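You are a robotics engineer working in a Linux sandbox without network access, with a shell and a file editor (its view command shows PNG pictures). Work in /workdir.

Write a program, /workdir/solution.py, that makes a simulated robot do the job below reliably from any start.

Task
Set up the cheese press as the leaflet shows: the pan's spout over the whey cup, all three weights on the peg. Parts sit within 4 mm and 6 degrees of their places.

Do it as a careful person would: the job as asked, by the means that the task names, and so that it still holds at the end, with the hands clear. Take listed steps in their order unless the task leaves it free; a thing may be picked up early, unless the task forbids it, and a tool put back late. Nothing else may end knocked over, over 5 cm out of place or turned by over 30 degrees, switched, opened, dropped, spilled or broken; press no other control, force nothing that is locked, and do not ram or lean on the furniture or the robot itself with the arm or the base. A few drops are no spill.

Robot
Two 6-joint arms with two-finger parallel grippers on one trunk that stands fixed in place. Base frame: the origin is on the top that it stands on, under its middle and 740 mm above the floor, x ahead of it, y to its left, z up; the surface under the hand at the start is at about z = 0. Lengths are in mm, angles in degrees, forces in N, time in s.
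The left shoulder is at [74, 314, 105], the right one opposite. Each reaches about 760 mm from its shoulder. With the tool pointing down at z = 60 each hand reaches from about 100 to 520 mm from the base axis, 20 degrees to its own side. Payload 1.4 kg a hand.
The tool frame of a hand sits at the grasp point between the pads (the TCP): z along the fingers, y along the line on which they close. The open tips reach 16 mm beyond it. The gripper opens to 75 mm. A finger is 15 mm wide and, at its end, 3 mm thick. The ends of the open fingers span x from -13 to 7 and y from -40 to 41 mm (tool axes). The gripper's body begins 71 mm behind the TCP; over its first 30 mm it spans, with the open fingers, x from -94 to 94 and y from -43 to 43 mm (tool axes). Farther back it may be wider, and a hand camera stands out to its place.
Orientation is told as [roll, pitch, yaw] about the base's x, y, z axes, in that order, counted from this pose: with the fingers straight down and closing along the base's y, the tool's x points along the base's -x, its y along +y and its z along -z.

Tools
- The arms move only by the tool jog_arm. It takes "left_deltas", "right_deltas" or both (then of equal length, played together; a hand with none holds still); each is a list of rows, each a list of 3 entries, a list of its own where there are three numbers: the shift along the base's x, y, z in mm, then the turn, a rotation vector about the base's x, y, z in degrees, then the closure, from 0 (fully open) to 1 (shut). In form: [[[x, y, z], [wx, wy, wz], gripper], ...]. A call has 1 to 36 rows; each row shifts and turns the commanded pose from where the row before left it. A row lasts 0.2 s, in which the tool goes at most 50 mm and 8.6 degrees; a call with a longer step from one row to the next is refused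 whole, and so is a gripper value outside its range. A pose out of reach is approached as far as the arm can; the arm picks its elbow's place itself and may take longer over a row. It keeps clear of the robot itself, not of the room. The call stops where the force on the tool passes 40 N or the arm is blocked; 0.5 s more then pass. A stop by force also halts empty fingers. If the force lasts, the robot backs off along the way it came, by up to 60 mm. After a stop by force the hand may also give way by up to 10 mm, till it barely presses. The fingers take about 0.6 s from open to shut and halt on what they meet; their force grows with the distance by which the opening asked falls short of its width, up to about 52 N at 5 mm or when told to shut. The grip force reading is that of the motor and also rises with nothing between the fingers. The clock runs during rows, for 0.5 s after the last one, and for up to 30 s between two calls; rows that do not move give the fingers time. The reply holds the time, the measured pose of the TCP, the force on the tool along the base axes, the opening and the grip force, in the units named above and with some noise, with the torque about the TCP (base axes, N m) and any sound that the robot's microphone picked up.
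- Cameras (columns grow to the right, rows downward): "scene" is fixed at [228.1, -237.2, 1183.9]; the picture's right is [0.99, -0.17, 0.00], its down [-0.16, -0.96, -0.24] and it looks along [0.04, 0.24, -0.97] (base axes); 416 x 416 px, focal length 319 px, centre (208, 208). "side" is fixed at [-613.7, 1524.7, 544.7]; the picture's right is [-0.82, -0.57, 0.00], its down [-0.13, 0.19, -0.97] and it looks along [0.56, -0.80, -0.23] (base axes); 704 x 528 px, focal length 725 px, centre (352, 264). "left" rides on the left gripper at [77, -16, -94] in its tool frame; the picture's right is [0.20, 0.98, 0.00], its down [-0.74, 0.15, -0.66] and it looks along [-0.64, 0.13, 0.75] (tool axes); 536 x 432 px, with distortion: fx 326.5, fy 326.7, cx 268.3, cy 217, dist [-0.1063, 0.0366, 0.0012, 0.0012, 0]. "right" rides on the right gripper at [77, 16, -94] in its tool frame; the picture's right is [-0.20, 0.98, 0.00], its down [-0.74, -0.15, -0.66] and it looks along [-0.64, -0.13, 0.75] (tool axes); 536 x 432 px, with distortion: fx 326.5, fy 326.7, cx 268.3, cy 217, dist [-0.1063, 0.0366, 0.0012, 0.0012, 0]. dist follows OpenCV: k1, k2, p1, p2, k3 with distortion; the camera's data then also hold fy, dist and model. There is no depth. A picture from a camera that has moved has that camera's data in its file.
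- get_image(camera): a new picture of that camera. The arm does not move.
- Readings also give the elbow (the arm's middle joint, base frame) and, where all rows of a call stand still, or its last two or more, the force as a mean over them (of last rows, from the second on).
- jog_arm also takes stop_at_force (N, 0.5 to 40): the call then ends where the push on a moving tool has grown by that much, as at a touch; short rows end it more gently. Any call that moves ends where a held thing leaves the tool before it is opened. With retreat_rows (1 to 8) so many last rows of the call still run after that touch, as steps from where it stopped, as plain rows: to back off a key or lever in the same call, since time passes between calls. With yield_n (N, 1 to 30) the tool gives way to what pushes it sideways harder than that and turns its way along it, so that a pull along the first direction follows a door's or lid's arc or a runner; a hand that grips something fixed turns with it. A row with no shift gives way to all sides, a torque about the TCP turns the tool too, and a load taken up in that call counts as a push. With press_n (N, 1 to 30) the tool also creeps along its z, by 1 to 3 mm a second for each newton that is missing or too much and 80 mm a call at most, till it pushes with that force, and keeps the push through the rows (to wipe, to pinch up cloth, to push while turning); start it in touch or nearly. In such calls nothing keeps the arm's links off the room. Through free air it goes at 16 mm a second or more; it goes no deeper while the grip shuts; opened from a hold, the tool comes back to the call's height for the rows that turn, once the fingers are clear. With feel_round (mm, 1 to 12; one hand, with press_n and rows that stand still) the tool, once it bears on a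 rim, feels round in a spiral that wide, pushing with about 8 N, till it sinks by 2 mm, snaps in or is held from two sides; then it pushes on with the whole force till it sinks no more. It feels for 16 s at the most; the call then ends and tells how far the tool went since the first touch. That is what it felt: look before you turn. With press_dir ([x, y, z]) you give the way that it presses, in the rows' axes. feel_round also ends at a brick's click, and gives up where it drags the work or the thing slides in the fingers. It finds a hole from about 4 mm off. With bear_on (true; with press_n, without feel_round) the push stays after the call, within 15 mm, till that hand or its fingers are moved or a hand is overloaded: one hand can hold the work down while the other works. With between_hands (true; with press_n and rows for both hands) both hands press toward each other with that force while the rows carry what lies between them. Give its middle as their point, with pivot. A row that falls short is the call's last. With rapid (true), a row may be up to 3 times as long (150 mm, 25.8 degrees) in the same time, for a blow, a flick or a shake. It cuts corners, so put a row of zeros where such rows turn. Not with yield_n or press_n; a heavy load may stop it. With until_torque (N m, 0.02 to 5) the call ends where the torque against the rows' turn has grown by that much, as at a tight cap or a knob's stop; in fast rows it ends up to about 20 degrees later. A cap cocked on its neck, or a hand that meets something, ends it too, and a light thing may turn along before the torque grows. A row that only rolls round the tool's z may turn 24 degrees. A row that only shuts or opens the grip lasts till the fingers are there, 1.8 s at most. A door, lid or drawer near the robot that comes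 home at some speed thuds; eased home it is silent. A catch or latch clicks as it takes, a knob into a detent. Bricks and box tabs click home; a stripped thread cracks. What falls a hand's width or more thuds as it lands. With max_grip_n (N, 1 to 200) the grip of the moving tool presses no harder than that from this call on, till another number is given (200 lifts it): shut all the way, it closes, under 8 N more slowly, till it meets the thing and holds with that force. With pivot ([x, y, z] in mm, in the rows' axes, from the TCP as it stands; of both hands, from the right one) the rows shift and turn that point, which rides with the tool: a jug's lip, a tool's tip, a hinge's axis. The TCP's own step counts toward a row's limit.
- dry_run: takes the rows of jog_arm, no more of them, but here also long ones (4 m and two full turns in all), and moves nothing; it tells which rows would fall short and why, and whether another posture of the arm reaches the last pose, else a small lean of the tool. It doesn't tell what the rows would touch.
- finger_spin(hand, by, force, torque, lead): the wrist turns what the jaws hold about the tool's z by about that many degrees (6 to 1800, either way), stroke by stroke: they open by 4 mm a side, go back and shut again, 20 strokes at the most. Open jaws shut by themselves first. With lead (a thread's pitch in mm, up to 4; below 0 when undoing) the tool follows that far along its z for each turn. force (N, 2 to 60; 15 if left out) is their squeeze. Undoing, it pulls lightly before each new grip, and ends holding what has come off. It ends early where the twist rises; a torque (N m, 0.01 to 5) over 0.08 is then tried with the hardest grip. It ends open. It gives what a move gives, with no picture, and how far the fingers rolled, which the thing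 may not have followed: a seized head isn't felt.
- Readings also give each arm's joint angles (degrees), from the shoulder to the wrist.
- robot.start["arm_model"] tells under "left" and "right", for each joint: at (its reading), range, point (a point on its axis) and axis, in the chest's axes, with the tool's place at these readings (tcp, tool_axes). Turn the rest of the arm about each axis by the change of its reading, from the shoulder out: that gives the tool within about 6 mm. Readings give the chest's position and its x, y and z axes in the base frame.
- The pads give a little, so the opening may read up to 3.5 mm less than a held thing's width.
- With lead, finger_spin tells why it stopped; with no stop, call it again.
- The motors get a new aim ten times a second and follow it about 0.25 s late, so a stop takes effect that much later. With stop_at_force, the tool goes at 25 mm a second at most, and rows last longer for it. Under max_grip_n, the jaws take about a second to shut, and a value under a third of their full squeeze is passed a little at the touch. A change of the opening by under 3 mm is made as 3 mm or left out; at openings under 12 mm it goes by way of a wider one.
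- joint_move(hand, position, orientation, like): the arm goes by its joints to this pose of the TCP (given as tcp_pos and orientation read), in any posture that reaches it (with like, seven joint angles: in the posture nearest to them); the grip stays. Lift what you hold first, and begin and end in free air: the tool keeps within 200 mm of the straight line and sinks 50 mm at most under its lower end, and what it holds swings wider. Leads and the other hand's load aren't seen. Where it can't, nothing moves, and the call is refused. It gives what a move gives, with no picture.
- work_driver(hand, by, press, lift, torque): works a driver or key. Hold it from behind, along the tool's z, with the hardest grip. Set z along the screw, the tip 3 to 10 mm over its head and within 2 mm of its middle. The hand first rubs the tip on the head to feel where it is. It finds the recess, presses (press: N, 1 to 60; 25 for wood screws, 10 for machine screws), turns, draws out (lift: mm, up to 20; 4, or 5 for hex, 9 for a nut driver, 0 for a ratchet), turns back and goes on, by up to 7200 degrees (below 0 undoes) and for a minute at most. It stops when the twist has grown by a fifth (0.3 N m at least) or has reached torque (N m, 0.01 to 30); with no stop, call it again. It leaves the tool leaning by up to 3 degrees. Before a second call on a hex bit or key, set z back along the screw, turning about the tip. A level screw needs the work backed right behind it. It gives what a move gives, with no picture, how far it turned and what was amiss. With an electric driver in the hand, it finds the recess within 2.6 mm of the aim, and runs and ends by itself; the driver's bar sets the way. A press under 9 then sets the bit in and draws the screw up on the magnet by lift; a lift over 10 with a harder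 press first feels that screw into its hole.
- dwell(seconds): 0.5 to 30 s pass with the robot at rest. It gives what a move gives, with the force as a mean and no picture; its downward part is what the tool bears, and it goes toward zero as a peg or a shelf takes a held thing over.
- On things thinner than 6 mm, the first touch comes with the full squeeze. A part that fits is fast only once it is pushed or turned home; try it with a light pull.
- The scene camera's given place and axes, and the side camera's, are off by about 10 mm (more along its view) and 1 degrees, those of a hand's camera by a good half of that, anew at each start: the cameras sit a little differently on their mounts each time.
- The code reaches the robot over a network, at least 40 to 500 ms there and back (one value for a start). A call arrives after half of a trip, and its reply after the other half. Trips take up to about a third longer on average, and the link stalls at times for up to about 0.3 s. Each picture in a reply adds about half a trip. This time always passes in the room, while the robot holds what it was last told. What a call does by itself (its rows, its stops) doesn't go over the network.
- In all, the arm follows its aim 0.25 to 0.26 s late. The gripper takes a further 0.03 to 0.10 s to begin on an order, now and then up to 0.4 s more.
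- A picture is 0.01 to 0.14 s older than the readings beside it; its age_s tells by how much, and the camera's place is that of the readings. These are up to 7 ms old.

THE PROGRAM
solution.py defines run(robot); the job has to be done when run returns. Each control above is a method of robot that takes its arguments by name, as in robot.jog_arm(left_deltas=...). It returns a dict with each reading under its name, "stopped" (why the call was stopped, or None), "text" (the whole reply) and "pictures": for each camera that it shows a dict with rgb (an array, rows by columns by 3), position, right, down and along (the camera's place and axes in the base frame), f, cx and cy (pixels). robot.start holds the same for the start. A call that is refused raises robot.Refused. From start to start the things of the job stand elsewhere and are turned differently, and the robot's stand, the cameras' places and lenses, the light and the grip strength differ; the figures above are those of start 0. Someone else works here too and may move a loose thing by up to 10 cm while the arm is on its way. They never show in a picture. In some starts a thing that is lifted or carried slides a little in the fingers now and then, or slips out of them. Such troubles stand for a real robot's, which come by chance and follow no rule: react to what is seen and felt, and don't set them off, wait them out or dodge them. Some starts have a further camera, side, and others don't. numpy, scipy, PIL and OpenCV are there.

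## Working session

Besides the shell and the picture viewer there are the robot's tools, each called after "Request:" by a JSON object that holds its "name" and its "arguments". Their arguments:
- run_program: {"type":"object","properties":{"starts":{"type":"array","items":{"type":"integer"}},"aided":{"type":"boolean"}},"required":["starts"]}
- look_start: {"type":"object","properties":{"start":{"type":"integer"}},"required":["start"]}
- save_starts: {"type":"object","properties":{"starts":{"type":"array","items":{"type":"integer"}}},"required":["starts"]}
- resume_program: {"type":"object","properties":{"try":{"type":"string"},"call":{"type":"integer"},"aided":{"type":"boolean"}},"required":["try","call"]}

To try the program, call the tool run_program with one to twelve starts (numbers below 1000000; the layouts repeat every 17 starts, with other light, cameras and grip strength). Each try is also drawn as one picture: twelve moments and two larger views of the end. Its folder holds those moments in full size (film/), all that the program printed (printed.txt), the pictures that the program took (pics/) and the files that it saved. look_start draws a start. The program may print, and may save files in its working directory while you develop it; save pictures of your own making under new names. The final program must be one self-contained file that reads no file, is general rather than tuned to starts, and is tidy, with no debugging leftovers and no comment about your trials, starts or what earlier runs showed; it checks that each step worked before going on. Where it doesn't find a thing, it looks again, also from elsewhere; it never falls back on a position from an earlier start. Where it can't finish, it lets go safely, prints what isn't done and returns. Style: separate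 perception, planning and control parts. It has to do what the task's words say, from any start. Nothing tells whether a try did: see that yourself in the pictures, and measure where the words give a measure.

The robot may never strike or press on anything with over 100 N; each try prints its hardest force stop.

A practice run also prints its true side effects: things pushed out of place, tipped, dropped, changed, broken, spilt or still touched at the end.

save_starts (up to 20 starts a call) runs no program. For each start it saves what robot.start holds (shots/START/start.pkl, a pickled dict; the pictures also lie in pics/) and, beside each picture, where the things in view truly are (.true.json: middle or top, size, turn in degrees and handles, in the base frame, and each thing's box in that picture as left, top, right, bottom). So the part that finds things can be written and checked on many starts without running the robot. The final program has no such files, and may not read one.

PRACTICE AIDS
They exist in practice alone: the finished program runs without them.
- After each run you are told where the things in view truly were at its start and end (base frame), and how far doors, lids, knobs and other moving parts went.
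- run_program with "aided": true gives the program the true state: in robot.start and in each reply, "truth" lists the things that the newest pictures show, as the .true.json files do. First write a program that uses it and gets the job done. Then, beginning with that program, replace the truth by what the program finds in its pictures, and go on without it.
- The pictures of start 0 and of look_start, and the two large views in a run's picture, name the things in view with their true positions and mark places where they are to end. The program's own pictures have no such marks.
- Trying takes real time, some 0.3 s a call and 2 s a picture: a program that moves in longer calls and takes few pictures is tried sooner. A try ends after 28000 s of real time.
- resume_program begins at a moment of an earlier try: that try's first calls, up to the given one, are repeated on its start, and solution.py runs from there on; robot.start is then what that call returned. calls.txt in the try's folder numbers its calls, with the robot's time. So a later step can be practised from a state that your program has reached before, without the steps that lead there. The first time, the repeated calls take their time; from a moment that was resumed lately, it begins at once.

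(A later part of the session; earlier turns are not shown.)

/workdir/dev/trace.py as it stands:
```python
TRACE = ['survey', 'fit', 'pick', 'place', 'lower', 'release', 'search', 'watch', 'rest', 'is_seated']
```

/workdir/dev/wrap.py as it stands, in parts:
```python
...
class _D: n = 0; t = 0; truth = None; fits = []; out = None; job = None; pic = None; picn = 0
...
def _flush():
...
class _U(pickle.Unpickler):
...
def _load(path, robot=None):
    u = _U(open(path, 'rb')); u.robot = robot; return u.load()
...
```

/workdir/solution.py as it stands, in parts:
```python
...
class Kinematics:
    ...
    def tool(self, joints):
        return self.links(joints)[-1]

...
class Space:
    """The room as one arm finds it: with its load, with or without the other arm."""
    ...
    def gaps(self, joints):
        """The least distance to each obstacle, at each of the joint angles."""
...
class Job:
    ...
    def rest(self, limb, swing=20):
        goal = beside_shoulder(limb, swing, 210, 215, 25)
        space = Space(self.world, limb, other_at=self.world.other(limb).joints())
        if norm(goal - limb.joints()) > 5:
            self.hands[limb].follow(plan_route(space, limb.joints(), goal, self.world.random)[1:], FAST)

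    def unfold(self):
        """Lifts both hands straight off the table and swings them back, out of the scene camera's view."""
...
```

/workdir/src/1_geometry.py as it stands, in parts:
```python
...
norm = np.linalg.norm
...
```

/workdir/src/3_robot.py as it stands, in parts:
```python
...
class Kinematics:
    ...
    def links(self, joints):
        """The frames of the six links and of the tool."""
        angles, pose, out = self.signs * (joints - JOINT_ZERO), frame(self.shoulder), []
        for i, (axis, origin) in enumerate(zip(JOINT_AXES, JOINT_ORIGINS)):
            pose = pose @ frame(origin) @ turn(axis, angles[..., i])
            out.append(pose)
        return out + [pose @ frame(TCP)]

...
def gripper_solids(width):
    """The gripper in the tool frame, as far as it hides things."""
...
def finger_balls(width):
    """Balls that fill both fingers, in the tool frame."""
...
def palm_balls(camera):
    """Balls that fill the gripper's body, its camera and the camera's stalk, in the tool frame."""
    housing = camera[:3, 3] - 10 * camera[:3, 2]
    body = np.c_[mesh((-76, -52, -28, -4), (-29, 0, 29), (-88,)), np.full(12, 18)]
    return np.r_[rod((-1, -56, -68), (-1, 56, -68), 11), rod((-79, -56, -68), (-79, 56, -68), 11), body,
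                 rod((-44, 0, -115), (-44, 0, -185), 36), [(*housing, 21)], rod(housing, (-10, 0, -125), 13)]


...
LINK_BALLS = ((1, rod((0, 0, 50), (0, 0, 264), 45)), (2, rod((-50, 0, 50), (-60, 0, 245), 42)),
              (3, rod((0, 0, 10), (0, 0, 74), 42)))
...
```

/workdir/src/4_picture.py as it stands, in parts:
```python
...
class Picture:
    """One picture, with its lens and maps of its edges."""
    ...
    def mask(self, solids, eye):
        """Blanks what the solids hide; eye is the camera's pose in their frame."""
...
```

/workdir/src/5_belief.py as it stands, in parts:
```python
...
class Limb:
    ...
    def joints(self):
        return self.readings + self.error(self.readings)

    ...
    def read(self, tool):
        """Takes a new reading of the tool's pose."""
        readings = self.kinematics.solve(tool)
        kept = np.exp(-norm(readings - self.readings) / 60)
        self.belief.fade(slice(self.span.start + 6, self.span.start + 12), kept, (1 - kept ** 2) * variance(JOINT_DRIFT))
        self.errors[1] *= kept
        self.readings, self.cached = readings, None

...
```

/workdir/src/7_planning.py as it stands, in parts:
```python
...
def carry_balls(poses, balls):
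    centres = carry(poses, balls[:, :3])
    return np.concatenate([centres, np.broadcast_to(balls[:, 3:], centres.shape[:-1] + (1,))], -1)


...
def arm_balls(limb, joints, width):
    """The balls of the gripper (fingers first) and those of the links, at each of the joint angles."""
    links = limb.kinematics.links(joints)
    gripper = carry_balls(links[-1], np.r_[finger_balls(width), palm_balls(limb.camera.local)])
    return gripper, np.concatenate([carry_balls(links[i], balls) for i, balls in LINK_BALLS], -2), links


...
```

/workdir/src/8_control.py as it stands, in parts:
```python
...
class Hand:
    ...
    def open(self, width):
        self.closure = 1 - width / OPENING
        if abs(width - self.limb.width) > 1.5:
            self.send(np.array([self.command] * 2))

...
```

```bash
cd /workdir && cut -c1-210 runs/010_start1/out.txt
```

```text
survey  #0 t0
  #1 t6 mv l v40 n10 d323 to[-60 472 215] off[ 3.4 -1.2 -1. ] 0.8deg F[ 2  0 -1] dq[-0.06, -0.89, 0.81, -0.16, -0.78, 0.04]
  #2 t12 mv r v40 n10 d501 to[ -60 -472  215] off[-0.5  3.3  2. ] 1.1deg F[ 2 -1  0] dq[-0.4, -1.14, 0.37, -0.17, 0.09, -0.8]
  #3 find bas True [402.2 112.1   0. ] [3,-0,0|0/0]
  #3 find pla True [305.1 446.6   8.2] [2,-1,-0|0/0]
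  #3 find mou True [ 425.4 -278.9    7.6] [7,1,-0|2/0]
  #3 find pan True [ 236.  -194.     6.5] [3,-1,-1|1/6]
  #3 find fol True [ 436.3 -394.7    7.5] [6,0,-1|3/0]
  #3 find cup True [ 218.1 -462.9    6.8] [7,-1,-1|4/0]
  #3 find pos True [504.8 389.5   8. ] 
  #3 find blo True [ 444.5 -525.3    7.1] [5,2,1|8/13]
  #3 find wei True [470.1 316.4   6.9] [0,3,-1|1/0]
  #3 find wei True [379.8 316.3   6.9] [-0,3,-1|1/0]
  #3 find wei True [290.  316.1   7.1] [-0,3,-1|2/0]
  #4 calibrate True [-1.8  4.3  1.4  0.1 -0.2 -0.3]
  #5 calibrate True [-7.2 -2.1  1.7  0.2 -0.1  0. ]
watch left #5 t12
  #6 t30 mv l v40 n1 d457 to[249 136 165] off[ 2.2 -1.4  1.4] 0.2deg F[2 0 1] dq[0.27, 0.72, -0.67, 0.0, 0.33, 0.21]
  watch -> True
  #7 see l: bas62/497d18[3,2,-0|0/0] wei64/59d4[2,1,1|1/0] wei70/83d2[3,1,1|1/0]
watch left #7 t30
  #8 t34 mv l v40 n1 d87 to[292 208 211] off[ 1.2  1.8 -1.4] 0.5deg F[-3 -3 -2] dq[-0.19, 0.63, -0.43, 0.35, 0.37, -0.56]
  watch -> True
  #9 see l: bas63/522d5[1,2,-0|0/0]
watch left #9 t34
  #10 t38 mv l v40 n1 d51 to[249 226 184] off[0.3 0.8 1. ] 0.8deg F[0 1 1] dq[-0.26, -0.57, 0.26, -0.36, 0.01, 0.17]
  watch -> True
  #11 see l: bas64/479d3[1,-0,-0|0/0] wei82/118d5[-2,-1,2|1/0] wei76/116d1[-1,-1,1|1/0] pos69/75d2[-0,-0,-0|0/0]
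rest left #11 t38
  #12 t42 mv l v40 n1 d151 to[257 372 215] off[-0.8 -0.1 -1.4] 0.3deg F[-1  0 -2] dq[0.12, -0.08, 0.33, -0.04, 0.26, 0.19]
watch right #12 t42
  #14 t51 mv r v40 n1 d653 to[414 -27 146] off[-0.1  2.7 -4.7] 0.8deg F[-3 -3 -1] dq[0.17, 0.88, -0.29, -0.07, -0.33, 0.46]
  watch -> True
  #15 see r: bas50/744d16[1,1,-0|0/0] wei50/112d3[-1,1,0|1/0] wei55/105d3[-1,1,1|1/0]
watch right #15 t51
  #16 t55 mv r v40 n1 d162 to[273 -84 199] off[-0.5  0.1 -2.3] 0.5deg F[2 2 2] dq[0.25, 0.3, 0.13, 0.06, 0.41, 0.4]
  watch -> True
  #17 see r: bas50/538d2[1,-0,-0|0/0]
watch right #17 t55
  #18 t58 mv r v40 n1 d113 to[234  20 208] off[ 0.1 -1.   0.3] 0.3deg F[-2 -5 -6] dq[-0.03, 0.06, -0.21, 0.38, 0.13, 0.08]
  watch -> True
  #19 see r: bas54/642d3[1,0,-0|0/0] wei43/121d0[-1,-1,1|1/0]
rest right #19 t58
  #20 t62 mv r v40 n1 d392 to[ 257 -372  215] off[0.4 0.7 1.3] 0.3deg F[3 0 1] dq[-0.0, -0.02, -0.27, 0.11, -0.25, 0.02]
fit cup #20 t62
pick cup #20 t62
  #20 open r (75,) -> w75.1 f0.1
  #21 t65 mv r v40 n1 d150 to[ 200 -444   99] off[-0.8 -0.2  0. ] 0.3deg F[2 0 2] dq[-0.14, -0.3, 0.18, -0.08, 0.1, 0.05]
  #22 see r: cup66/207d11[-1,-1,1|1/0] blo53/70d3[-0,-1,1|11/13]
  #23 t68 mv r v12 n4 d30 to[ 203 -453   70] off[-0.1  1.2 -1. ] 0.5deg F[-1 -1  3] dq[-0.2, 0.03, 0.17, 0.01, -0.57, -0.15]
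  #24 see r: cup64/243d1[-1,-1,1|1/0]
  #25 t70 mv r v12 n4 d31 to[ 209 -463   41] off[-0.4  0.4 -0.7] 0.5deg F[ 1 -2  2] dq[0.28, 0.16, 0.03, 0.06, 0.34, -0.06]
  #26 shut r (14,) -> w54.5 f14.0
  #27 t75 mv r v12 n4 d38 to[ 209 -462   78] off[ 0.2  1.7 -1.4] 0.3deg F[ 0 -1 -2] dq[0.32, 0.12, 0.17, 0.07, 0.05, 0.31]
  #28 see r: cup61/262d1[-1,-0,1|1/0] blo66/77d3[-0,1,2|11/13]
  move right value 2.10 lean 20 grasp [ 0.  0. 32.] held [-0.1 -0.1 31.2]
place cup #28 t75
  #29 t84 mv r v26 n2 d480 to[384 -15  57] off[ 1.2 -0.1  2.5] 0.6deg F[-3 -3 -1] dq[-0.27, -0.08, -0.42, 0.37, -0.49, -0.54]
watch left #29 t84
  #30 t88 mv l v40 n2 d364 to[223  10 187] off[1.6 0.3 0.9] 0.3deg F[1 1 1] dq[-0.19, -0.25, 0.19, -0.41, 0.15, -0.34]
  watch -> True
  #31 see r: bas48/488d2[-0,0,-0|0/0] cup61/264d1[-0,0,0|0/0] wei45/61d1[-1,-0,0|1/0] wei41/81d1[-1,-0,0|1/0]
  #32 see l: bas57/518d3[1,-2,-0|0/0] pan72/52d2[-1,-1,-0|5/6] mou59/141d1[0,-2,-1|2/0] cup58/49d1[1,-2,0|0/0]
  #33 t91 mv r v12 n1 d9 to[385 -16  53] off[ 1.3 -0.6  3. ] 0.4deg F[ 0 -1  2] dq[-0.07, -0.3, -0.2, 0.16, 0.26, -0.08]
  #34 ! None ['right hand out of reach, approached as far as the arm can: row 1 (row 1: the arm would meet the other arm; short by 5.0 mm and 1.0 degrees)']
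  #34 t92 mv r v12 n1 d3 to[385 -16  53] off[ 1.2 -0.6  3. ] 0.4deg F[0 0 1] dq[-0.06, -0.31, -0.17, 0.15, 0.26, -0.07]
  #35 see r: bas47/520d0[1,-2,-0|0/0] cup67/264d0[1,-3,0|0/0] wei42/50d1[1,-2,0|1/0] ~wei39/81d0[1,-2,0|1/0]
  #36 see l: bas57/499d0[1,-2,-0|0/0] pan73/50d0[-1,-1,-0|5/6] mou60/142d0[-0,-2,-1|2/0] cup60/53d0[1,-3,0|0/0]
  #37 ! None ['right hand out of reach, approached as far as the arm can: row 1 (row 1: the arm would meet the other arm; short by 5.0 mm and 1.0 degrees)']
  #37 t94 mv r v12 n2 d11 to[385 -16  45] off[ 1.  -0.6 10.7] 0.6deg F[2 1 1] dq[-0.04, -0.75, -1.28, 1.56, 0.29, 0.06]
  #38 t95 mv r v12 n2 d11 to[385 -16  45] off[ 0.7 -2.7  5.8] 0.7deg F[0 0 1] dq[-0.21, -0.46, -0.63, 1.1, 0.38, 0.34]
  #39 ! None ['right hand out of reach, approached as far as the arm can: row 1 (row 1: the arm would meet the other arm; short by 5.0 mm and 1.0 degrees)']
  #39 t96 mv r v12 n1 d6 to[385 -16  45] off[ 0.7 -2.7  5.7] 0.7deg F[-1 -2  1] dq[-0.21, -0.46, -0.62, 1.08, 0.38, 0.34]
  #40 t97 mv r v12 n1 d6 to[385 -16  45] off[ 0.6 -2.7  5.6] 0.7deg F[0 0 0] dq[-0.2, -0.47, -0.57, 1.04, 0.38, 0.35]
  #41 t98 mv r v12 n1 d6 to[385 -16  45] off[ 0.6 -2.8  5.5] 0.7deg F[0 0 1] dq[-0.21, -0.48, -0.53, 1.02, 0.38, 0.34]
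  #42 t99 mv r v12 n1 d6 to[385 -16  45] off[ 0.6 -2.8  5.4] 0.7deg F[0 0 0] dq[-0.21, -0.48, -0.51, 0.99, 0.38, 0.34]
  #43 t100 mv r v12 n1 d6 to[385 -16  45] off[ 0.5 -2.8  5.2] 0.6deg F[0 0 0] dq[-0.23, -0.42, -0.58, 1.08, 0.3, 0.3]
lower cup #43 t100
  #44 ! None ['right hand out of reach, approached as far as the arm can: row 3 (row 3: the arm would meet the other arm; short by 3.0 mm and 0.0 degrees)']
  #44 t102 mv r v4 n1 d14 to[385 -16  37] off[ 2.1 -3.9  7.5] 1.3deg F[3 4 1] dq[-0.36, -0.34, -1.25, 1.7, 0.69, 0.73]
  #45 t103 mv r v4 n1 d14 to[385 -16  31] off[ 2.4 -4.1 12.7] 1.3deg F[0 0 2] dq[-0.41, -0.58, -2.09, 2.79, 0.68, 0.68]
  lower -> False
  #46 t105 mv r v12 n2 d10 to[385 -16  53] off[ 4.3  0.1 19.7] 0.9deg F[-1  0 -3] dq[-0.19, 0.33, -5.04, 4.71, 0.53, 0.45]
  #47 see r: bas48/459d1[1,-2,-0|0/0] cup60/264d0[2,-3,0|1/1] wei50/53d0[1,-2,0|1/0] wei42/85d0[1,-3,0|1/0]
  #48 see l: bas57/546d0[1,-3,-0|0/0] pan77/53d0[-1,-1,-0|5/6] mou63/142d0[-0,-2,-2|2/0] cup57/60d0[2,-3,0|1/1]
  #49 t108 mv r v12 n2 d20 to[385 -17  53] off[ 3.3 -0.2 15.1] 1.2deg F[4 3 0] dq[-0.09, -0.27, -3.01, 2.76, 0.68, 0.8]
  #50 t109 mv r v12 n2 d15 to[385 -17  53] off[ 0.5 -1.2  5.8] 0.8deg F[2 1 1] dq[-0.07, -0.15, -1.12, 1.34, 0.36, 0.58]
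  #51 see r: bas47/508d1[1,-3,-0|0/0] cup63/265d0[2,-2,0|0/0] wei43/52d0[2,-3,0|1/0] ~wei30/81d0[2,-3,0|1/0]
  #52 see l: bas57/506d0[1,-3,-0|0/0] pan70/53d0[-1,-1,-0|5/6] mou62/142d0[-0,-2,-2|2/0] cup59/57d0[2,-3,0|0/0]
  #53 t112 mv r v12 n2 d14 to[385 -17  45] off[ 0.1 -1.7  5.9] 0.3deg F[1 0 1] dq[-0.12, -0.44, -0.69, 1.16, 0.18, 0.04]
  #54 t114 mv r v12 n1 d6 to[385 -17  45] off[ 0.  -1.7  5.8] 0.3deg F[0 0 1] dq[-0.11, -0.46, -0.64, 1.12, 0.18, 0.05]
  #55 t115 mv r v12 n1 d6 to[385 -17  45] off[ 0.  -1.7  5.7] 0.3deg F[0 0 0] dq[-0.11, -0.46, -0.63, 1.1, 0.18, 0.05]
TROUBLE in place: Stopped('right arm: fell short') @['place', 'settle', 'glide', 'follow', 'send']
Traceback (most recent call last):
  File "solution.py", line 1818, in run
    _run(r)
    ~~~~^^^
  File "solution.py", line 1680, in run
    job.assemble()
    ~~~~~~~~~~~~^^
  File "solution.py", line 1658, in assemble
    self.fit(self.cup, Seat(base, shift(CUP_SEAT, 0, 6), 5))
    ~~~~~~~~^^^^^^^^^^^^^^^^^^^^^^^^^^^^^^^^^^^^^^^^^^^^^^^^
  File "solution.py", line 1737, in <lambda>
    o = getattr(cls, name); setattr(cls, name, lambda s, *a, **k: f(o, s, *a, **k))
                                                                  ~^^^^^^^^^^^^^^^
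  File "solution.py", line 1785, in _
    try: r = o(s, *a, **k)
             ~^^^^^^^^^^^^
  File "solution.py", line 1648, in fit
    self.place(thing, seat if final else Seat(self.world.table, move.goal, move.entry))
    ~~~~~~~~~~^^^^^^^^^^^^^^^^^^^^^^^^^^^^^^^^^^^^^^^^^^^^^^^^^^^^^^^^^^^^^^^^^^^^^^^^^
  File "solution.py", line 1737, in <lambda>
    o = getattr(cls, name); setattr(cls, name, lambda s, *a, **k: f(o, s, *a, **k))
                                                                  ~^^^^^^^^^^^^^^^
  File "solution.py", line 1785, in _
    try: r = o(s, *a, **k)
             ~^^^^^^^^^^^^
  File "solution.py", line 1609, in place
    hand.settle(tool_at(seat.entry + 3), thing.local[:3, 3], .8, 1.5)
    ~~~~~~~~~~~^^^^^^^^^^^^^^^^^^^^^^^^^^^^^^^^^^^^^^^^^^^^^^^^^^^^^^
  File "solution.py", line 1384, in settle
    self.glide(tool)
    ~~~~~~~~~~^^^^^^
  File "solution.py", line 1371, in glide
    self.follow(self.line(self.limb.pose(), tool)[1:], pace, free)
    ~~~~~~~~~~~^^^^^^^^^^^^^^^^^^^^^^^^^^^^^^^^^^^^^^^^^^^^^^^^^^^
  File "solution.py", line 1737, in <lambda>
    o = getattr(cls, name); setattr(cls, name, lambda s, *a, **k: f(o, s, *a, **k))
                                                                  ~^^^^^^^^^^^^^^^
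  File "solution.py", line 1772, in _
    try: o(s, path, pace, *a, **k)
         ~^^^^^^^^^^^^^^^^^^^^^^^^
  File "solution.py", line 1349, in follow
    self.send(np.array(commands + commands[-1:]))
    ~~~~~~~~~^^^^^^^^^^^^^^^^^^^^^^^^^^^^^^^^^^^^
  File "solution.py", line 1321, in send
    raise Stopped(f"{self.name} arm: {reply['stopped'] or 'fell short'}")
<run_path>.Stopped: right arm: fell short

end #55 t115 real190 cpu30
```

```bash
cd /workdir && cat > dev/ov.py <<'E'
"""ov.py run n n n ... -> tmp/a.png sheet of overlays"""
import sys,glob,cv2,numpy as np
d=glob.glob(f'/workdir/runs/*{sys.argv[1]}*')[-1] if not sys.argv[1].startswith('/') else sys.argv[1]
ns=[a for a in sys.argv[2:] if '=' not in a];o=dict(a.split('=') for a in sys.argv[2:] if '=' in a)
ims=[cv2.imread(f'{d}/ov/{int(n):03d}.jpg') if 'raw' not in o else cv2.imread(f'{d}/raw/{int(n):03d}.png') for n in ns]
w=int(o.get('w',804 if len(ims)<=2 else 600 if len(ims)<=4 else 480));cols=int(o.get('c',2 if len(ims)<=4 else 3))
ims=[cv2.resize(i,(w,int(w*i.shape[0]/i.shape[1])),interpolation=cv2.INTER_AREA) for i in ims];cols=min(cols,len(ims))
H=max(i.shape[0] for i in ims);M=np.zeros((H*((len(ims)+cols-1)//cols),w*cols,3),np.uint8)
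for k,i in enumerate(ims):M[k//cols*H:k//cols*H+i.shape[0],k%cols*w:k%cols*w+w]=i
cv2.imwrite('/workdir/tmp/a.png',M)
E
cat > dev/dv.py <<'E'
"""src + wrapper helpers for loading snapshots"""
import glob as _g, os as _o
_o.environ.setdefault('OPENBLAS_NUM_THREADS','1')
for _f in sorted(_g.glob('/workdir/src/[0-9]*.py')): exec(compile(open(_f).read(),_f,'exec'))
RESUME=None;TRACE=[]
exec(compile(open('/workdir/dev/wrap.py').read(),'wrap','exec'))
_D.out=sys.stdout;load=_load;D=_D;flush=_flush;short=_short;err=_err
_fc=_U.find_class
_U.find_class=lambda s,m,n: globals()[n] if m.startswith('<') else pickle.Unpickler.find_class(s,m,n)
def rundir(k): return sorted(_g.glob(f'/workdir/runs/*{k}*'))[-1]
def shot(k,n):
    d=rundir(k);W,name,data,truth=_load(f'{d}/raw/{n:03d}.pkl');data['rgb']=cv2.imread(f'{d}/raw/{n:03d}.png')[...,::-1];_D.truth=truth;_D.n=n
    p=Picture(data);p.camera,p.limb=W.cameras[name],W.limbs.get(name);p.raw=data['rgb'];_D.pic=p,n,name;_D.fits=[]
    if p.limb: p.mask(gripper_solids(p.limb.width),p.camera.local)
    return W,p
def show():
    n=_D.pic[1];os.chdir('/workdir/tmp');os.makedirs('ov',exist_ok=True);_flush();cv2.imwrite('a.png',cv2.imread(f'ov/{n:03d}.jpg'))
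E
python3 dev/ov.py 010 24 28 35 36; python3 - <<'E'
import sys;sys.path.insert(0,'/workdir/dev')
from dv import *
W,p=shot('010',36);L,R=W.limbs.values()
print(L.errors,R.errors)
for f in (lambda l:l.joints(),lambda l:l.readings):
    a=[arm_balls(l,f(l)[None],l.width) for l in (L,R)]
    for i,n in enumerate(('grip','links')):
        for j,m in enumerate(('grip','links')):
            A,B=a[0][i][0],a[1][j][0];d=norm(A[:,None,:3]-B[:,:3],axis=2)-A[:,None,3]-B[:,3];k=np.unravel_index(d.argmin(),d.shape);print(n,m,d.min().round(),k,A[k[0]],B[k[1]])
    print([[x[0,:3,3].round() for x in b[2][2:]] for b in a])
E
```

```text
[[ 0.2 -1.   0.  -1.5  0.4  2.3]
 [ 0.1  0.  -0.  -0.   0.1 -0. ]
 [ 0.   0.1  0.1  0.2  0.1  0.4]] [[-0.1 -1.3  0.5 -1.2  0.9  2.3]
 [-0.1 -0.1 -0.   0.1  0.1 -0. ]
 [ 0.   0.1  0.1  0.5  0.4  0.4]]
grip grip 86.0 (np.int64(1), np.int64(117)) [247.8  39.6 188.8   1.4] [337.   41.  146.7  11. ]
grip links 48.0 (np.int64(82), np.int64(8)) [224.3 -71.4 266.8  11.3] [ 283.5 -114.9  336.7   42. ]
links grip 179.0 (np.int64(14), np.int64(132)) [145.4  -7.3 339.2  42. ] [382.8 -38.4 244.9  36. ]
links links 87.0 (np.int64(14), np.int64(7)) [145.4  -7.3 339.2  42. ] [ 255.  -138.5  349.3   42. ]
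[[array([ 74., 251., 367.]), array([140.,  11., 411.]), array([145.,  -7., 339.]), array([145.,  -7., 339.]), array([223.,   7., 186.])], [array([ 177., -204.,  334.]), array([369., -44., 299.]), array([384., -32., 227.]), array([384., -32., 227.]), array([386., -17.,  56.])]]
grip grip 83.0 (np.int64(1), np.int64(117)) [248.9  43.6 191.5   1.4] [334.7  42.2 149.2  11. ]
grip links 50.0 (np.int64(82), np.int64(8)) [223.2 -69.7 265.4  11.3] [ 284.6 -112.8  337.1   42. ]
links grip 179.0 (np.int64(14), np.int64(132)) [146.9  -6.4 341.2  42. ] [384.1 -36.1 246.6  36. ]
links links 86.0 (np.int64(14), np.int64(7)) [146.9  -6.4 341.2  42. ] [ 256.1 -136.6  349.3   42. ]
[[array([ 74., 250., 367.]), array([142.,  11., 413.]), array([147.,  -6., 341.]), array([147.,  -6., 341.]), array([224.,  11., 188.])], [array([ 178., -202.,  333.]), array([370., -42., 301.]), array([385., -29., 229.]), array([385., -29., 229.]), array([386., -13.,  58.])]]
```

View /workdir/tmp/a.png

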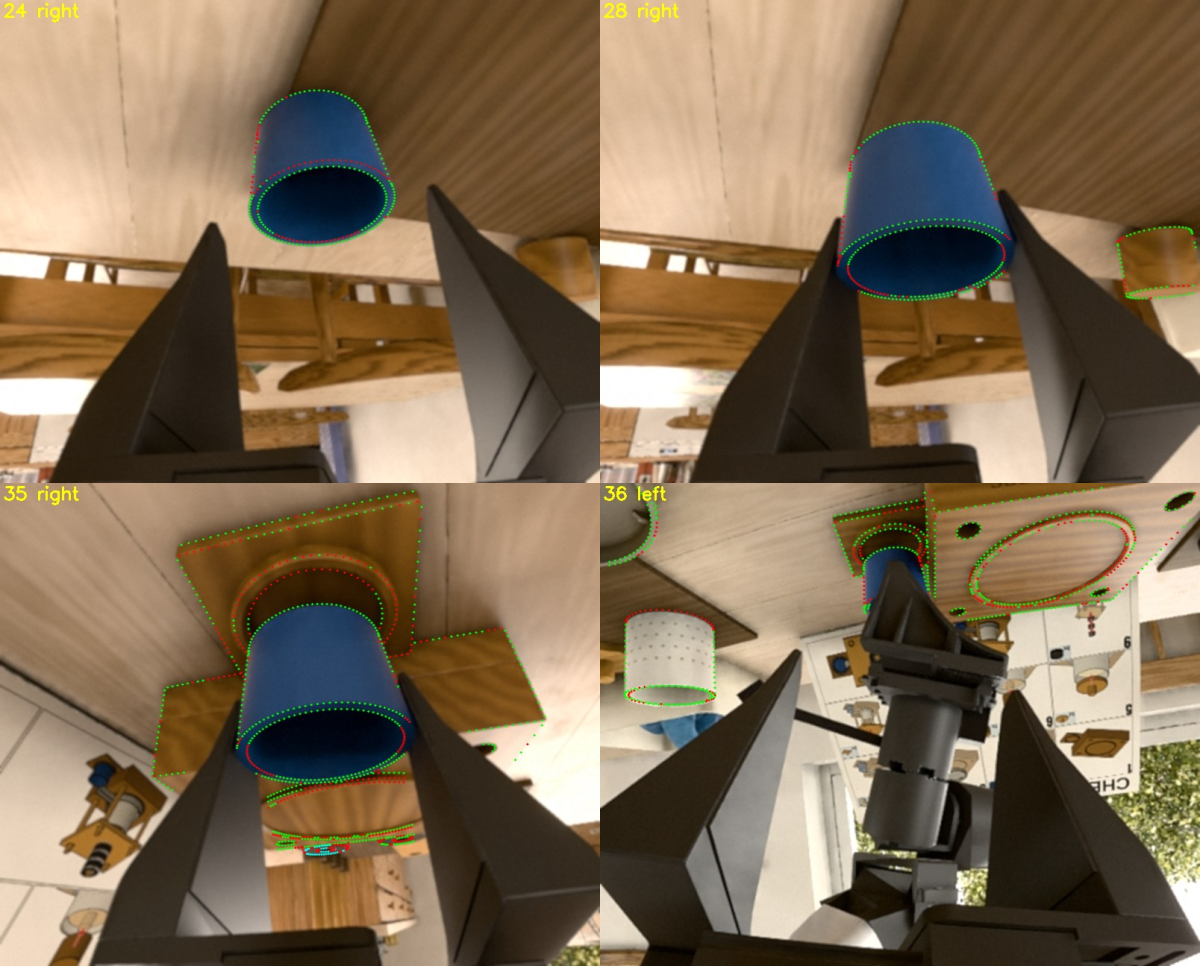

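```bash
cd /workdir && cat src/[1-9]_*.py > solution.py && cat >> solution.py <<'E'

def run(robot):
    import pickle
    job=Job(robot);job.unfold();rng=np.random.default_rng(1);W=job.world
    L,R=W.limbs.values();out=[];f=open('out.txt','w')
    for l in (L,R): job.rest(l)
    h=job.hands[L]
    for w in (60,44,38,26,24,19,32,75):
        h.open(w);print(w,L.width,file=f)
    def rows(l,path):
        P=l.kinematics.tool(path)
        return [[list(b[:3,3]-a[:3,3]),list(Rotation.from_matrix(b[:3,:3]@a[:3,:3].T).as_rotvec(degrees=True)),0] for a,b in zip(P,P[1:])]
    def rnd(l,lo,hi):
        while True:
            q=rng.uniform((lo,-30,34,-82,40,-112),(hi,75,140,82,140,112));T=l.kinematics.tool(q)
            if 30<T[2,3]<350 and T[2,2]<-.4 and T[0,3]>50: return q
    for i in range(700):
        a,b=(L,R) if i%2 else (R,L);ca,cb=job.hands[a].command,job.hands[b].command
        if i<500:
            while True:
                qa,qb=rnd(a,-30,75),rnd(b,-30,75)
                if Space(W,b,other_at=qa).gaps(qb[None])[0,-1]<-5 and Space(W,a).gaps(qa[None])[0,1:4].min()>40: break
            pa=np.r_[np.linspace(ca,qa,7),[qa]*30];pb=np.r_[[cb]*6,np.linspace(cb,qb,31)]
        else:
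            while True:
                qb=rnd(b,-30,75)
                if Space(W,b).gaps(qb[None])[0,[1,2,3,6]].min()<10: break
            pa=np.array([ca]*37);pb=np.linspace(cb,qb,37)
        try: r=robot.dry_run(**{job.hands[a].name+'_deltas':rows(a,pa),job.hands[b].name+'_deltas':rows(b,pb)});t=r['text']
        except robot.Refused as e: t='REFUSED '+str(e)
        out.append(({job.hands[a].name:pa,job.hands[b].name:pb},t))
        if i in(0,1,2,3,501,502): print(t,r.keys(),file=f,flush=True)
    pickle.dump(out,open('dry.pkl','wb'))
E
```

```text
(no output)
```

Request:
{"name": "run_program", "arguments": {"starts": [1], "aided": true}}

```text
start 1: the program ran to its end; ended at 109 s after 712 calls; force stops 0; side effects: none; picture: runs/011_start1/film.png
truly, at the start (base frame, mm): cheese press base middle [395.0, 76.0, 27.0], turned -97.0 degrees; guide post middle [505.0, 550.0, 101.0], turned -90.0 degrees; guide post middle [505.0, 495.0, 101.0], turned -90.0 degrees; guide post middle [505.0, 440.0, 101.0], turned -90.0 degrees; guide post middle [505.0, 385.0, 101.0], turned -90.0 degrees; whey cup middle [210.0, -462.0, 28.0], turned -7.0 degrees; drip pan middle [248.0, -215.0, 18.0], turned -56.0 degrees; filled cheese mould middle [420.0, -280.0, 48.0], turned -90.0 degrees; round follower middle [430.0, -395.0, 27.0], turned -90.0 degrees; pusher block middle [440.0, -530.0, 28.0], turned -143.0 degrees; pressing plate middle [303.0, 447.0, 61.0], turned 3.0 degrees; iron weight middle [290.0, 313.0, 21.0], turned -90.0 degrees; iron weight middle [380.0, 313.0, 21.0], turned -90.0 degrees; iron weight middle [470.0, 313.0, 21.0], turned -90.0 degrees; right press board middle [345.0, -365.0, 4.0], turned -90.0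 degrees; left press board middle [390.0, 425.0, 17.0], turned -90.0 degrees
truly, at the end (base frame, mm): cheese press base middle [395.0, 76.0, 27.0], turned -97.0 degrees; guide post middle [505.0, 550.0, 101.0], turned -90.0 degrees; guide post middle [505.0, 495.0, 101.0], turned -90.0 degrees; guide post middle [505.0, 440.0, 101.0], turned -90.0 degrees; guide post middle [505.0, 385.0, 101.0], turned -90.0 degrees; whey cup middle [210.0, -462.0, 28.0], turned -7.0 degrees; drip pan middle [248.0, -215.0, 18.0], turned -56.0 degrees; filled cheese mould middle [420.0, -280.0, 48.0], turned -90.0 degrees; round follower middle [430.0, -395.0, 27.0], turned -90.0 degrees; pusher block middle [440.0, -530.0, 28.0], turned -143.0 degrees; pressing plate middle [303.0, 447.0, 61.0], turned 3.0 degrees; iron weight middle [290.0, 313.0, 21.0], turned -90.0 degrees; iron weight middle [380.0, 313.0, 21.0], turned -90.0 degrees; iron weight middle [470.0, 313.0, 21.0], turned -90.0 degrees; right press board middle [345.0, -365.0, 4.0], turned -90.0 degrees; left press board middle [390.0, 425.0, 17.0], turned -90.0 degrees
```

```bash
cd /workdir && cut -c1-700 runs/011_start1/out.txt | head -50
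```

```text
60 59.9
44 43.9
38 38.0
26 25.9
24 23.0
19 19.1
32 32.0
75 75.1
left hand would fall short: row 34, 35, 36 (row 34: the arm would meet the other arm; short by 12.0 mm and 3.0 degrees; another posture of the arm reaches the last pose) dict_keys(['stopped', 'text', 'left hand would fall short', 'truth', 'pictures'])
right hand would fall short: row 23, 24, 25, 26, 27, 28, 29, 30, 31, 32, 33, 34, 35, 36 (row 23: the arm would meet the other arm; short by 10.0 mm and 1.0 degrees; another posture of the arm reaches the last pose) dict_keys(['stopped', 'text', 'right hand would fall short', 'truth', 'pictures'])
left hand would fall short: row 28, 29, 30, 31, 32, 33, 34, 35, 36 (row 28: the arm would meet the other arm; short by 13.0 mm and 2.0 degrees; another posture of the arm reaches the last pose) dict_keys(['stopped', 'text', 'left hand would fall short', 'truth', 'pictures'])
right hand would fall short: row 24, 25, 26, 27, 28, 29, 30, 31, 32, 33, 34, 35, 36 (row 24: the arm would meet the other arm; short by 14.0 mm and 3.0 degrees; another posture of the arm reaches the last pose) dict_keys(['stopped', 'text', 'right hand would fall short', 'truth', 'pictures'])
every row is in reach dict_keys(['stopped', 'text', 'every row is in reach', 'truth', 'pictures'])
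left hand would fall short: row 31, 32, 33, 34, 35, 36 (row 31: the arm would meet the robot's body; short by 3.0 mm and 1.0 degrees; no clear posture reaches the last pose from here; it does with the tool turned by [-2.0, 10.0, -11.0] degrees about the base axes) dict_keys(['stopped', 'text', 'left hand would fall short', 'truth', 'pictures'])
```

```bash
cd /workdir && cat > dev/selfc.py <<'E'
import sys,re,pickle;sys.path.insert(0,'/workdir/dev')
from dv import *
W,p=shot('010',36);LM=W.limbs
out=pickle.load(open('/workdir/runs/011_start1/dry.pkl','rb'));B={};free=[]
for P,t in out:
    ms=re.findall(r'(left|right) hand would fall short.*?\(row (\d+): (.*?); short by ([\d.]+) mm',t)
    if not ms:
        if 'every' in t: free.append({h:P[h][-1] for h in P})
        continue
    h,k,why,sh=min(ms,key=lambda m:int(m[1]));k=int(k);K=LM[h].kinematics
    if k<8: why+=' early'
    d=norm((K.tool(P[h][k])-K.tool(P[h][k-1]))[:3,3]);f=np.clip(1-float(sh)/d,0,1)
    B.setdefault(why,[]).append(({g:P[g][k-1]+f*(P[g][k]-P[g][k-1]) for g in P},h,f))
    free.append({g:P[g][k-1] for g in P})
if __name__=='__main__':
  print({k:len(v) for k,v in B.items()},len(free))
  G=[]
  for q,h,f in B['the arm would meet the other arm']:
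    a=[arm_balls(LM[g],q[g][None],75) for g in q];A,Bb=[np.r_[x[0][0],x[1][0]] for x in a]
    d=norm(A[:,None,:3]-Bb[:,:3],axis=2)-A[:,None,3]-Bb[:,3];n=len(a[0][0][0])
    G.append([d[:n,:n].min(),min(d[:n,n:].min(),d[n:,:n].min()),d[n:,n:].min(),f])
  G=np.array(G)
  for i in range(3): m=G[:,:3].argmin(1)==i;print(i,m.sum(),np.percentile(G[m,i],[0,10,50,90,100]))
  print(np.percentile(G[:,3],[0,25,50,75,100]))
  for why in B:
    if 'body' in why:
      G=np.array([Space(W,LM[h]).gaps(q[h][None])[0,[1,2,3,6]] for q,h,f in B[why]]);print(why);print(G[np.argsort(-G.min(1))][:25].round().T)
E
python3 dev/selfc.py
```

```text
{'the arm would meet the other arm': 428, "the arm would meet the robot's body": 49} 700
0 235 [-41.7 -26.1 -12.5  21.5  64.2]
1 175 [-19.2  -5.3   9.9  47.6  61.9]
2 18 [-6.6  5.1 22.9 40.1 41.7]
[0.  0.  0.3 0.6 0.9]
the arm would meet the robot's body
[[44. 28.  8.  6.  5.  4.  4.  3. -2. -3. -3. -1. -3. -3. -4. -5. -5. -6. -7. -8. -8. -9. -9. -9. -9.]
 [40. 32. 16. 60. 60.  7. 21.  8. 60. 24.  4. 60. 16. 60. -0.  6. 10.  2. 60. -8. -5. 14. 14.  9. -4.]
 [60. 60. 60. 20. 17. 60. 60. 60. 18. 60. 60. -3. 60. -3. 60. 60. 60. 60. -6. 60. 60. 60. 60. 60. 60.]
 [44. 60. 60. 60. 60. 60. 60. 60. 60. 60. 60. 60. 60. 60. 60. 60. 60. 60. 60. 60. 60. 60. 60. 60. 60.]]
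```

```bash
cd /workdir && cat > tmp/sf.py <<'E'
import sys;sys.path.insert(0,'/workdir/dev')
from selfc import *
from scipy.optimize import least_squares
S=[e for e in B['the arm would meet the other arm'] if e[2]>0]
LK={g:LM[g].kinematics.links(np.array([q[g] for q,_,_ in S])) for g in LM}
FK={g:LM[g].kinematics.links(np.array([q[g] for q in free])) for g in LM}
def balls(p,L,sd):
    t=np.linspace(0,1,9)[:,None];seg=lambda a,b,r:np.c_[np.array(a)+t*(np.array(b)-a),np.full(9,r)]
    return np.concatenate([carry_balls(L[-1],seg((p[0],0,p[1]),(p[2],0,p[3]),p[4])),carry_balls(L[2],seg((p[5],0,0),(p[6],0,245),p[7])),
      carry_balls(L[3],seg((0,0,0),(0,0,74),p[8])),carry_balls(L[-1],np.array([[p[9],p[10]*sd,p[11],p[12]]])),carry_balls(L[-1],seg((-44,0,-166),(p[13],0,p[14]),p[15]))],1)
def gap(p,LK=LK,arg=False):
    A,Bb=balls(p,LK['left'],-1),balls(p,LK['right'],1);d=norm(A[:,:,None,:3]-Bb[:,None,:,:3],axis=3)-A[:,:,None,3]-Bb[:,None,:,3]
    d=d.reshape(len(A),-1);return d.argmin(1) if arg else d.min(1)
best=None;rng=np.random.default_rng(0)
for k in range(6):
    p0=np.array([-20,-100,0,0,40,-30,-60,50,45,77,16,-94,50,-44,-90,50.])+rng.normal(0,12*(k>0),16)
    r=least_squares(lambda p:np.r_[gap(p),.02*(p-p0)],p0,loss='soft_l1',f_scale=3,diff_step=1e-3,max_nfev=40)
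    print(round(r.cost),r.x.round(),np.percentile(gap(r.x),[0,5,25,50,75,95,100]),np.percentile(gap(r.x,FK),[0,2,10]))
E
python3 tmp/sf.py
```

```text
14683 [ -58.  110.   55.  340.   16.   -9.  -80.   62.   34.  128.  110.  -59.   -1.  -41. -121.   64.] [-73.5 -37.8 -11.   -0.3  13.3  33.4  74.4] [-68.8 -44.9 -21. ]
16253 [ -22. -211.   -1.   22.   11.   47. -120.   46.   69.   70.   38.  -98.   13.  -66.  -58.   21.] [-84.4 -35.4 -11.    0.   11.9  46.6 127.2] [-81.2 -37.2 -19.1]
14204 [ -66.  -85.  -20.  -36.   27.   40. -121.   48.   72.  151.  138.  -16.   14.  -28. -127.   18.] [-88.9 -33.2 -12.   -0.2  11.3  39.7  72.8] [-85.8 -41.3 -16.9]
12155 [  66. -119.  -14.   23.    8.   93. -154.   33.   70.  184.  143.   -7.   24.  -64.  -49.   17.] [-86.4 -31.7  -9.9   0.1   8.2  38.6  74. ] [-93.8 -31.3 -14.6]
15270 [  27.  -90.   12.   35.   10.   73. -117.   44.   70.  143.   64. -100.  -17.  -58.  -82.   37.] [-79.8 -36.2 -13.2   0.1   8.7  44.6 101.2] [-76.4 -38.7 -17. ]
13921 [ -72.  -55.    7.    4.   13.   19.  -95.   55.   30.  109.  190. -133.   -1.  -33. -160.   71.] [-74.  -31.3 -10.   -0.   12.5  36.5  71.5] [-69.1 -38.5 -15. ]
```

```bash
cd /workdir && cat > tmp/sf.py <<'E'
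import sys;sys.path.insert(0,'/workdir/dev')
from selfc import *
S=[e for e in B['the arm would meet the other arm'] if e[2]>0]
def segs(L,K):
    n=len(L[0]);t=np.linspace(0,1,25)[:,None,None]
    pts=[np.tile(K.shoulder,(n,1)),L[2][:,:3,3],L[3][:,:3,3],L[4][:,:3,3],L[6][:,:3,3]]
    return [(a+t*(b-a)).transpose(1,0,2) for a,b in zip(pts,pts[1:])]+[(pts[2]+t*(pts[4]-pts[2])).transpose(1,0,2),(pts[1]+t*(pts[3]-pts[1])).transpose(1,0,2)]
names='upper fore wrist hand j4tcp elb-j5'.split()
def dist(Q):
    A,Bb=[segs(LM[g].kinematics.links(np.array([q[g] for q in Q])),LM[g].kinematics) for g in LM]
    return np.array([[norm(a[:,:,None]-b[:,None],axis=3).min((1,2)) for b in Bb] for a in A])
Dd=dist([q for q,_,_ in S]);F=dist(free)
for i in range(6):
    for j in range(i,6):
        d=np.minimum(Dd[i,j],Dd[j,i]);f=np.minimum(F[i,j],F[j,i]);print(names[i],names[j],np.percentile(d,[0,5,10,20,40,60,80,100]).round(),np.percentile(f,[0,1]).round())
E
python3 tmp/sf.py
```

```text
upper upper [241. 389. 409. 427. 455. 478. 512. 600.] [249. 358.]
upper fore [ 96. 200. 238. 266. 318. 347. 378. 474.] [100. 144.]
upper wrist [ 96. 168. 210. 247. 298. 330. 364. 440.] [102. 140.]
upper hand [ 78. 125. 145. 195. 250. 299. 341. 428.] [ 69. 101.]
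upper j4tcp [ 78. 118. 145. 195. 253. 299. 339. 428.] [ 69. 100.]
upper elb-j5 [115. 168. 210. 248. 299. 334. 365. 442.] [120. 141.]
fore fore [ 55. 137. 160. 175. 206. 227. 253. 365.] [64. 96.]
fore wrist [ 55. 117. 134. 148. 169. 186. 212. 350.] [64. 96.]
fore hand [ 58.  87. 104. 122. 142. 157. 176. 309.] [60. 80.]
fore j4tcp [ 55.  83. 100. 122. 145. 160. 178. 309.] [60. 76.]
fore elb-j5 [ 39. 116. 133. 147. 169. 185. 212. 338.] [48. 71.]
wrist wrist [ 88. 128. 136. 144. 166. 187. 212. 357.] [ 93. 112.]
wrist hand [ 46.  81.  88. 103. 122. 135. 153. 332.] [54. 73.]
wrist j4tcp [ 46.  80.  88. 100. 121. 134. 153. 333.] [54. 71.]
wrist elb-j5 [ 36. 103. 122. 135. 155. 179. 206. 332.] [44. 80.]
hand hand [  3.  27.  49.  74. 101. 130. 155. 335.] [ 2. 17.]
hand j4tcp [  3.  26.  44.  72.  94. 125. 145. 333.] [ 2. 15.]
hand elb-j5 [ 46.  73.  82.  94. 113. 128. 144. 258.] [50. 67.]
j4tcp j4tcp [  5.  26.  47.  75. 101. 132. 157. 359.] [ 7. 15.]
j4tcp elb-j5 [ 37.  71.  81.  91. 111. 128. 145. 258.] [45. 58.]
elb-j5 elb-j5 [ 63. 113. 124. 137. 161. 190. 217. 327.] [67. 91.]
```

```bash
cd /workdir && cat > tmp/sf.py <<'E'
import sys;sys.path.insert(0,'/workdir/dev')
from selfc import *
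S=[e for e in B['the arm would meet the other arm'] if e[2]>0]
def loc(g,i,n):
    l=LM[g];G=np.r_[finger_balls(75),palm_balls(l.camera.local)]
    if i<len(G): return 'T'+str(G[i].round().astype(int))
    i-=len(G)
    for k,b in LINK_BALLS:
        if i<len(b): return f'L{k}'+str(b[i].round().astype(int))
        i-=len(b)
R=[]
for q,h,f in S:
    a=[arm_balls(LM[g],q[g][None],75) for g in q];A,Bb=[np.r_[x[0][0],x[1][0]] for x in a]
    d=norm(A[:,None,:3]-Bb[:,:3],axis=2)-A[:,None,3]-Bb[:,3];k=np.unravel_index(d.argmin(),d.shape);gs=list(q)
    R.append((round(d.min()),h[0],gs[0][0],loc(gs[0],k[0],0),loc(gs[1],k[1],0),round(f,1)))
R.sort(reverse=True)
for r in R[:60:2]+R[-10:]: print(*r)
E
python3 tmp/sf.py
```

```text
64 r l T[-79 -56 -68  11] T[ -1  56 -68  11] 0.7
61 r l L3[ 0  0 74 42] T[-79  56 -68  11] 0.7
60 r l L3[ 0  0 42 42] T[ 86  11 -99  21] 0.6
56 l r L3[ 0  0 74 42] T[  80  -18 -103   21] 0.4
55 l r L3[ 0  0 74 42] T[  80  -18 -103   21] 0.4
54 r l L3[ 0  0 74 42] T[ 86  11 -99  21] 0.6
53 l r T[-76  29 -88  18] T[ -4 -39  13   1] 0.2
52 r l L3[ 0  0 74 42] T[ 86  11 -99  21] 0.1
52 l r L3[ 0  0 74 42] T[  7 -39  13   1] 0.5
51 r l T[  80  -18 -103   21] T[ -1 -56 -68  11] 0.5
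48 l r T[-76   0 -88  18] L2[-58   0 206  42] 0.5
47 l r T[ -44    0 -185   36] L3[ 0  0 74 42] 0.5
44 l r T[-79  56 -68  11] L2[-54   0 128  42] 0.8
42 l r T[-76 -29 -88  18] L3[ 0  0 74 42] 0.0
42 l r L3[ 0  0 42 42] T[ -44    0 -185   36] 0.2
40 r l T[-79 -56 -68  11] T[ 7 39 13  1] 0.5
40 l r L3[ 0  0 10 42] T[  80  -18 -103   21] 0.7
38 r l T[-76 -29 -88  18] L2[-56   0 167  42] 0.3
38 r l L3[ 0  0 10 42] T[ -1  56 -68  11] 0.3
37 r l L3[ 0  0 42 42] L3[ 0  0 74 42] 0.1
37 l r T[-76  29 -88  18] L2[-54   0 128  42] 0.8
36 r l T[ -1 -56 -68  11] T[-19  40  -5   3] 0.5
36 r l L3[ 0  0 74 42] T[ 86  11 -99  21] 0.7
35 l r L3[ 0  0 74 42] T[-19 -40  -5   3] 0.7
33 r l L3[ 0  0 74 42] L1[  0   0 136  45] 0.1
33 r l L3[ 0  0 10 42] L2[-54   0 128  42] 0.1
32 r l T[-82 -49 -58  11] L1[  0   0 136  45] 0.0
31 r l T[-71 -48 -45  10] L3[ 0  0 74 42] 0.7
29 r l L1[ 0  0 50 45] T[ -1  56 -68  11] 0.1
28 r l T[  80  -18 -103   21] T[ -4 -39  13   1] 0.5
-31 r l T[  80  -18 -103   21] T[-76  29 -88  18] 0.7
-31 l r T[-82 -49 -58  11] T[ -44    0 -115   36] 0.7
-32 r l T[ -44    0 -115   36] T[ 86  11 -99  21] 0.6
-32 l r T[ -44    0 -115   36] T[ -4 -40  -5   3] 0.5
-34 l r T[  2  49 -58  11] T[ -44    0 -115   36] 0.0
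-35 r l T[ -44    0 -115   36] T[  2  49 -58  11] 0.9
-36 l r T[ -44    0 -115   36] T[ -7 -41 -13   4] 0.0
-39 l r T[ -44    0 -115   36] T[-79 -56 -68  11] 0.5
-40 l r T[  2  49 -58  11] T[ -44    0 -115   36] 0.4
-42 l r T[  2  49 -58  11] T[ -44    0 -115   36] 0.2
```

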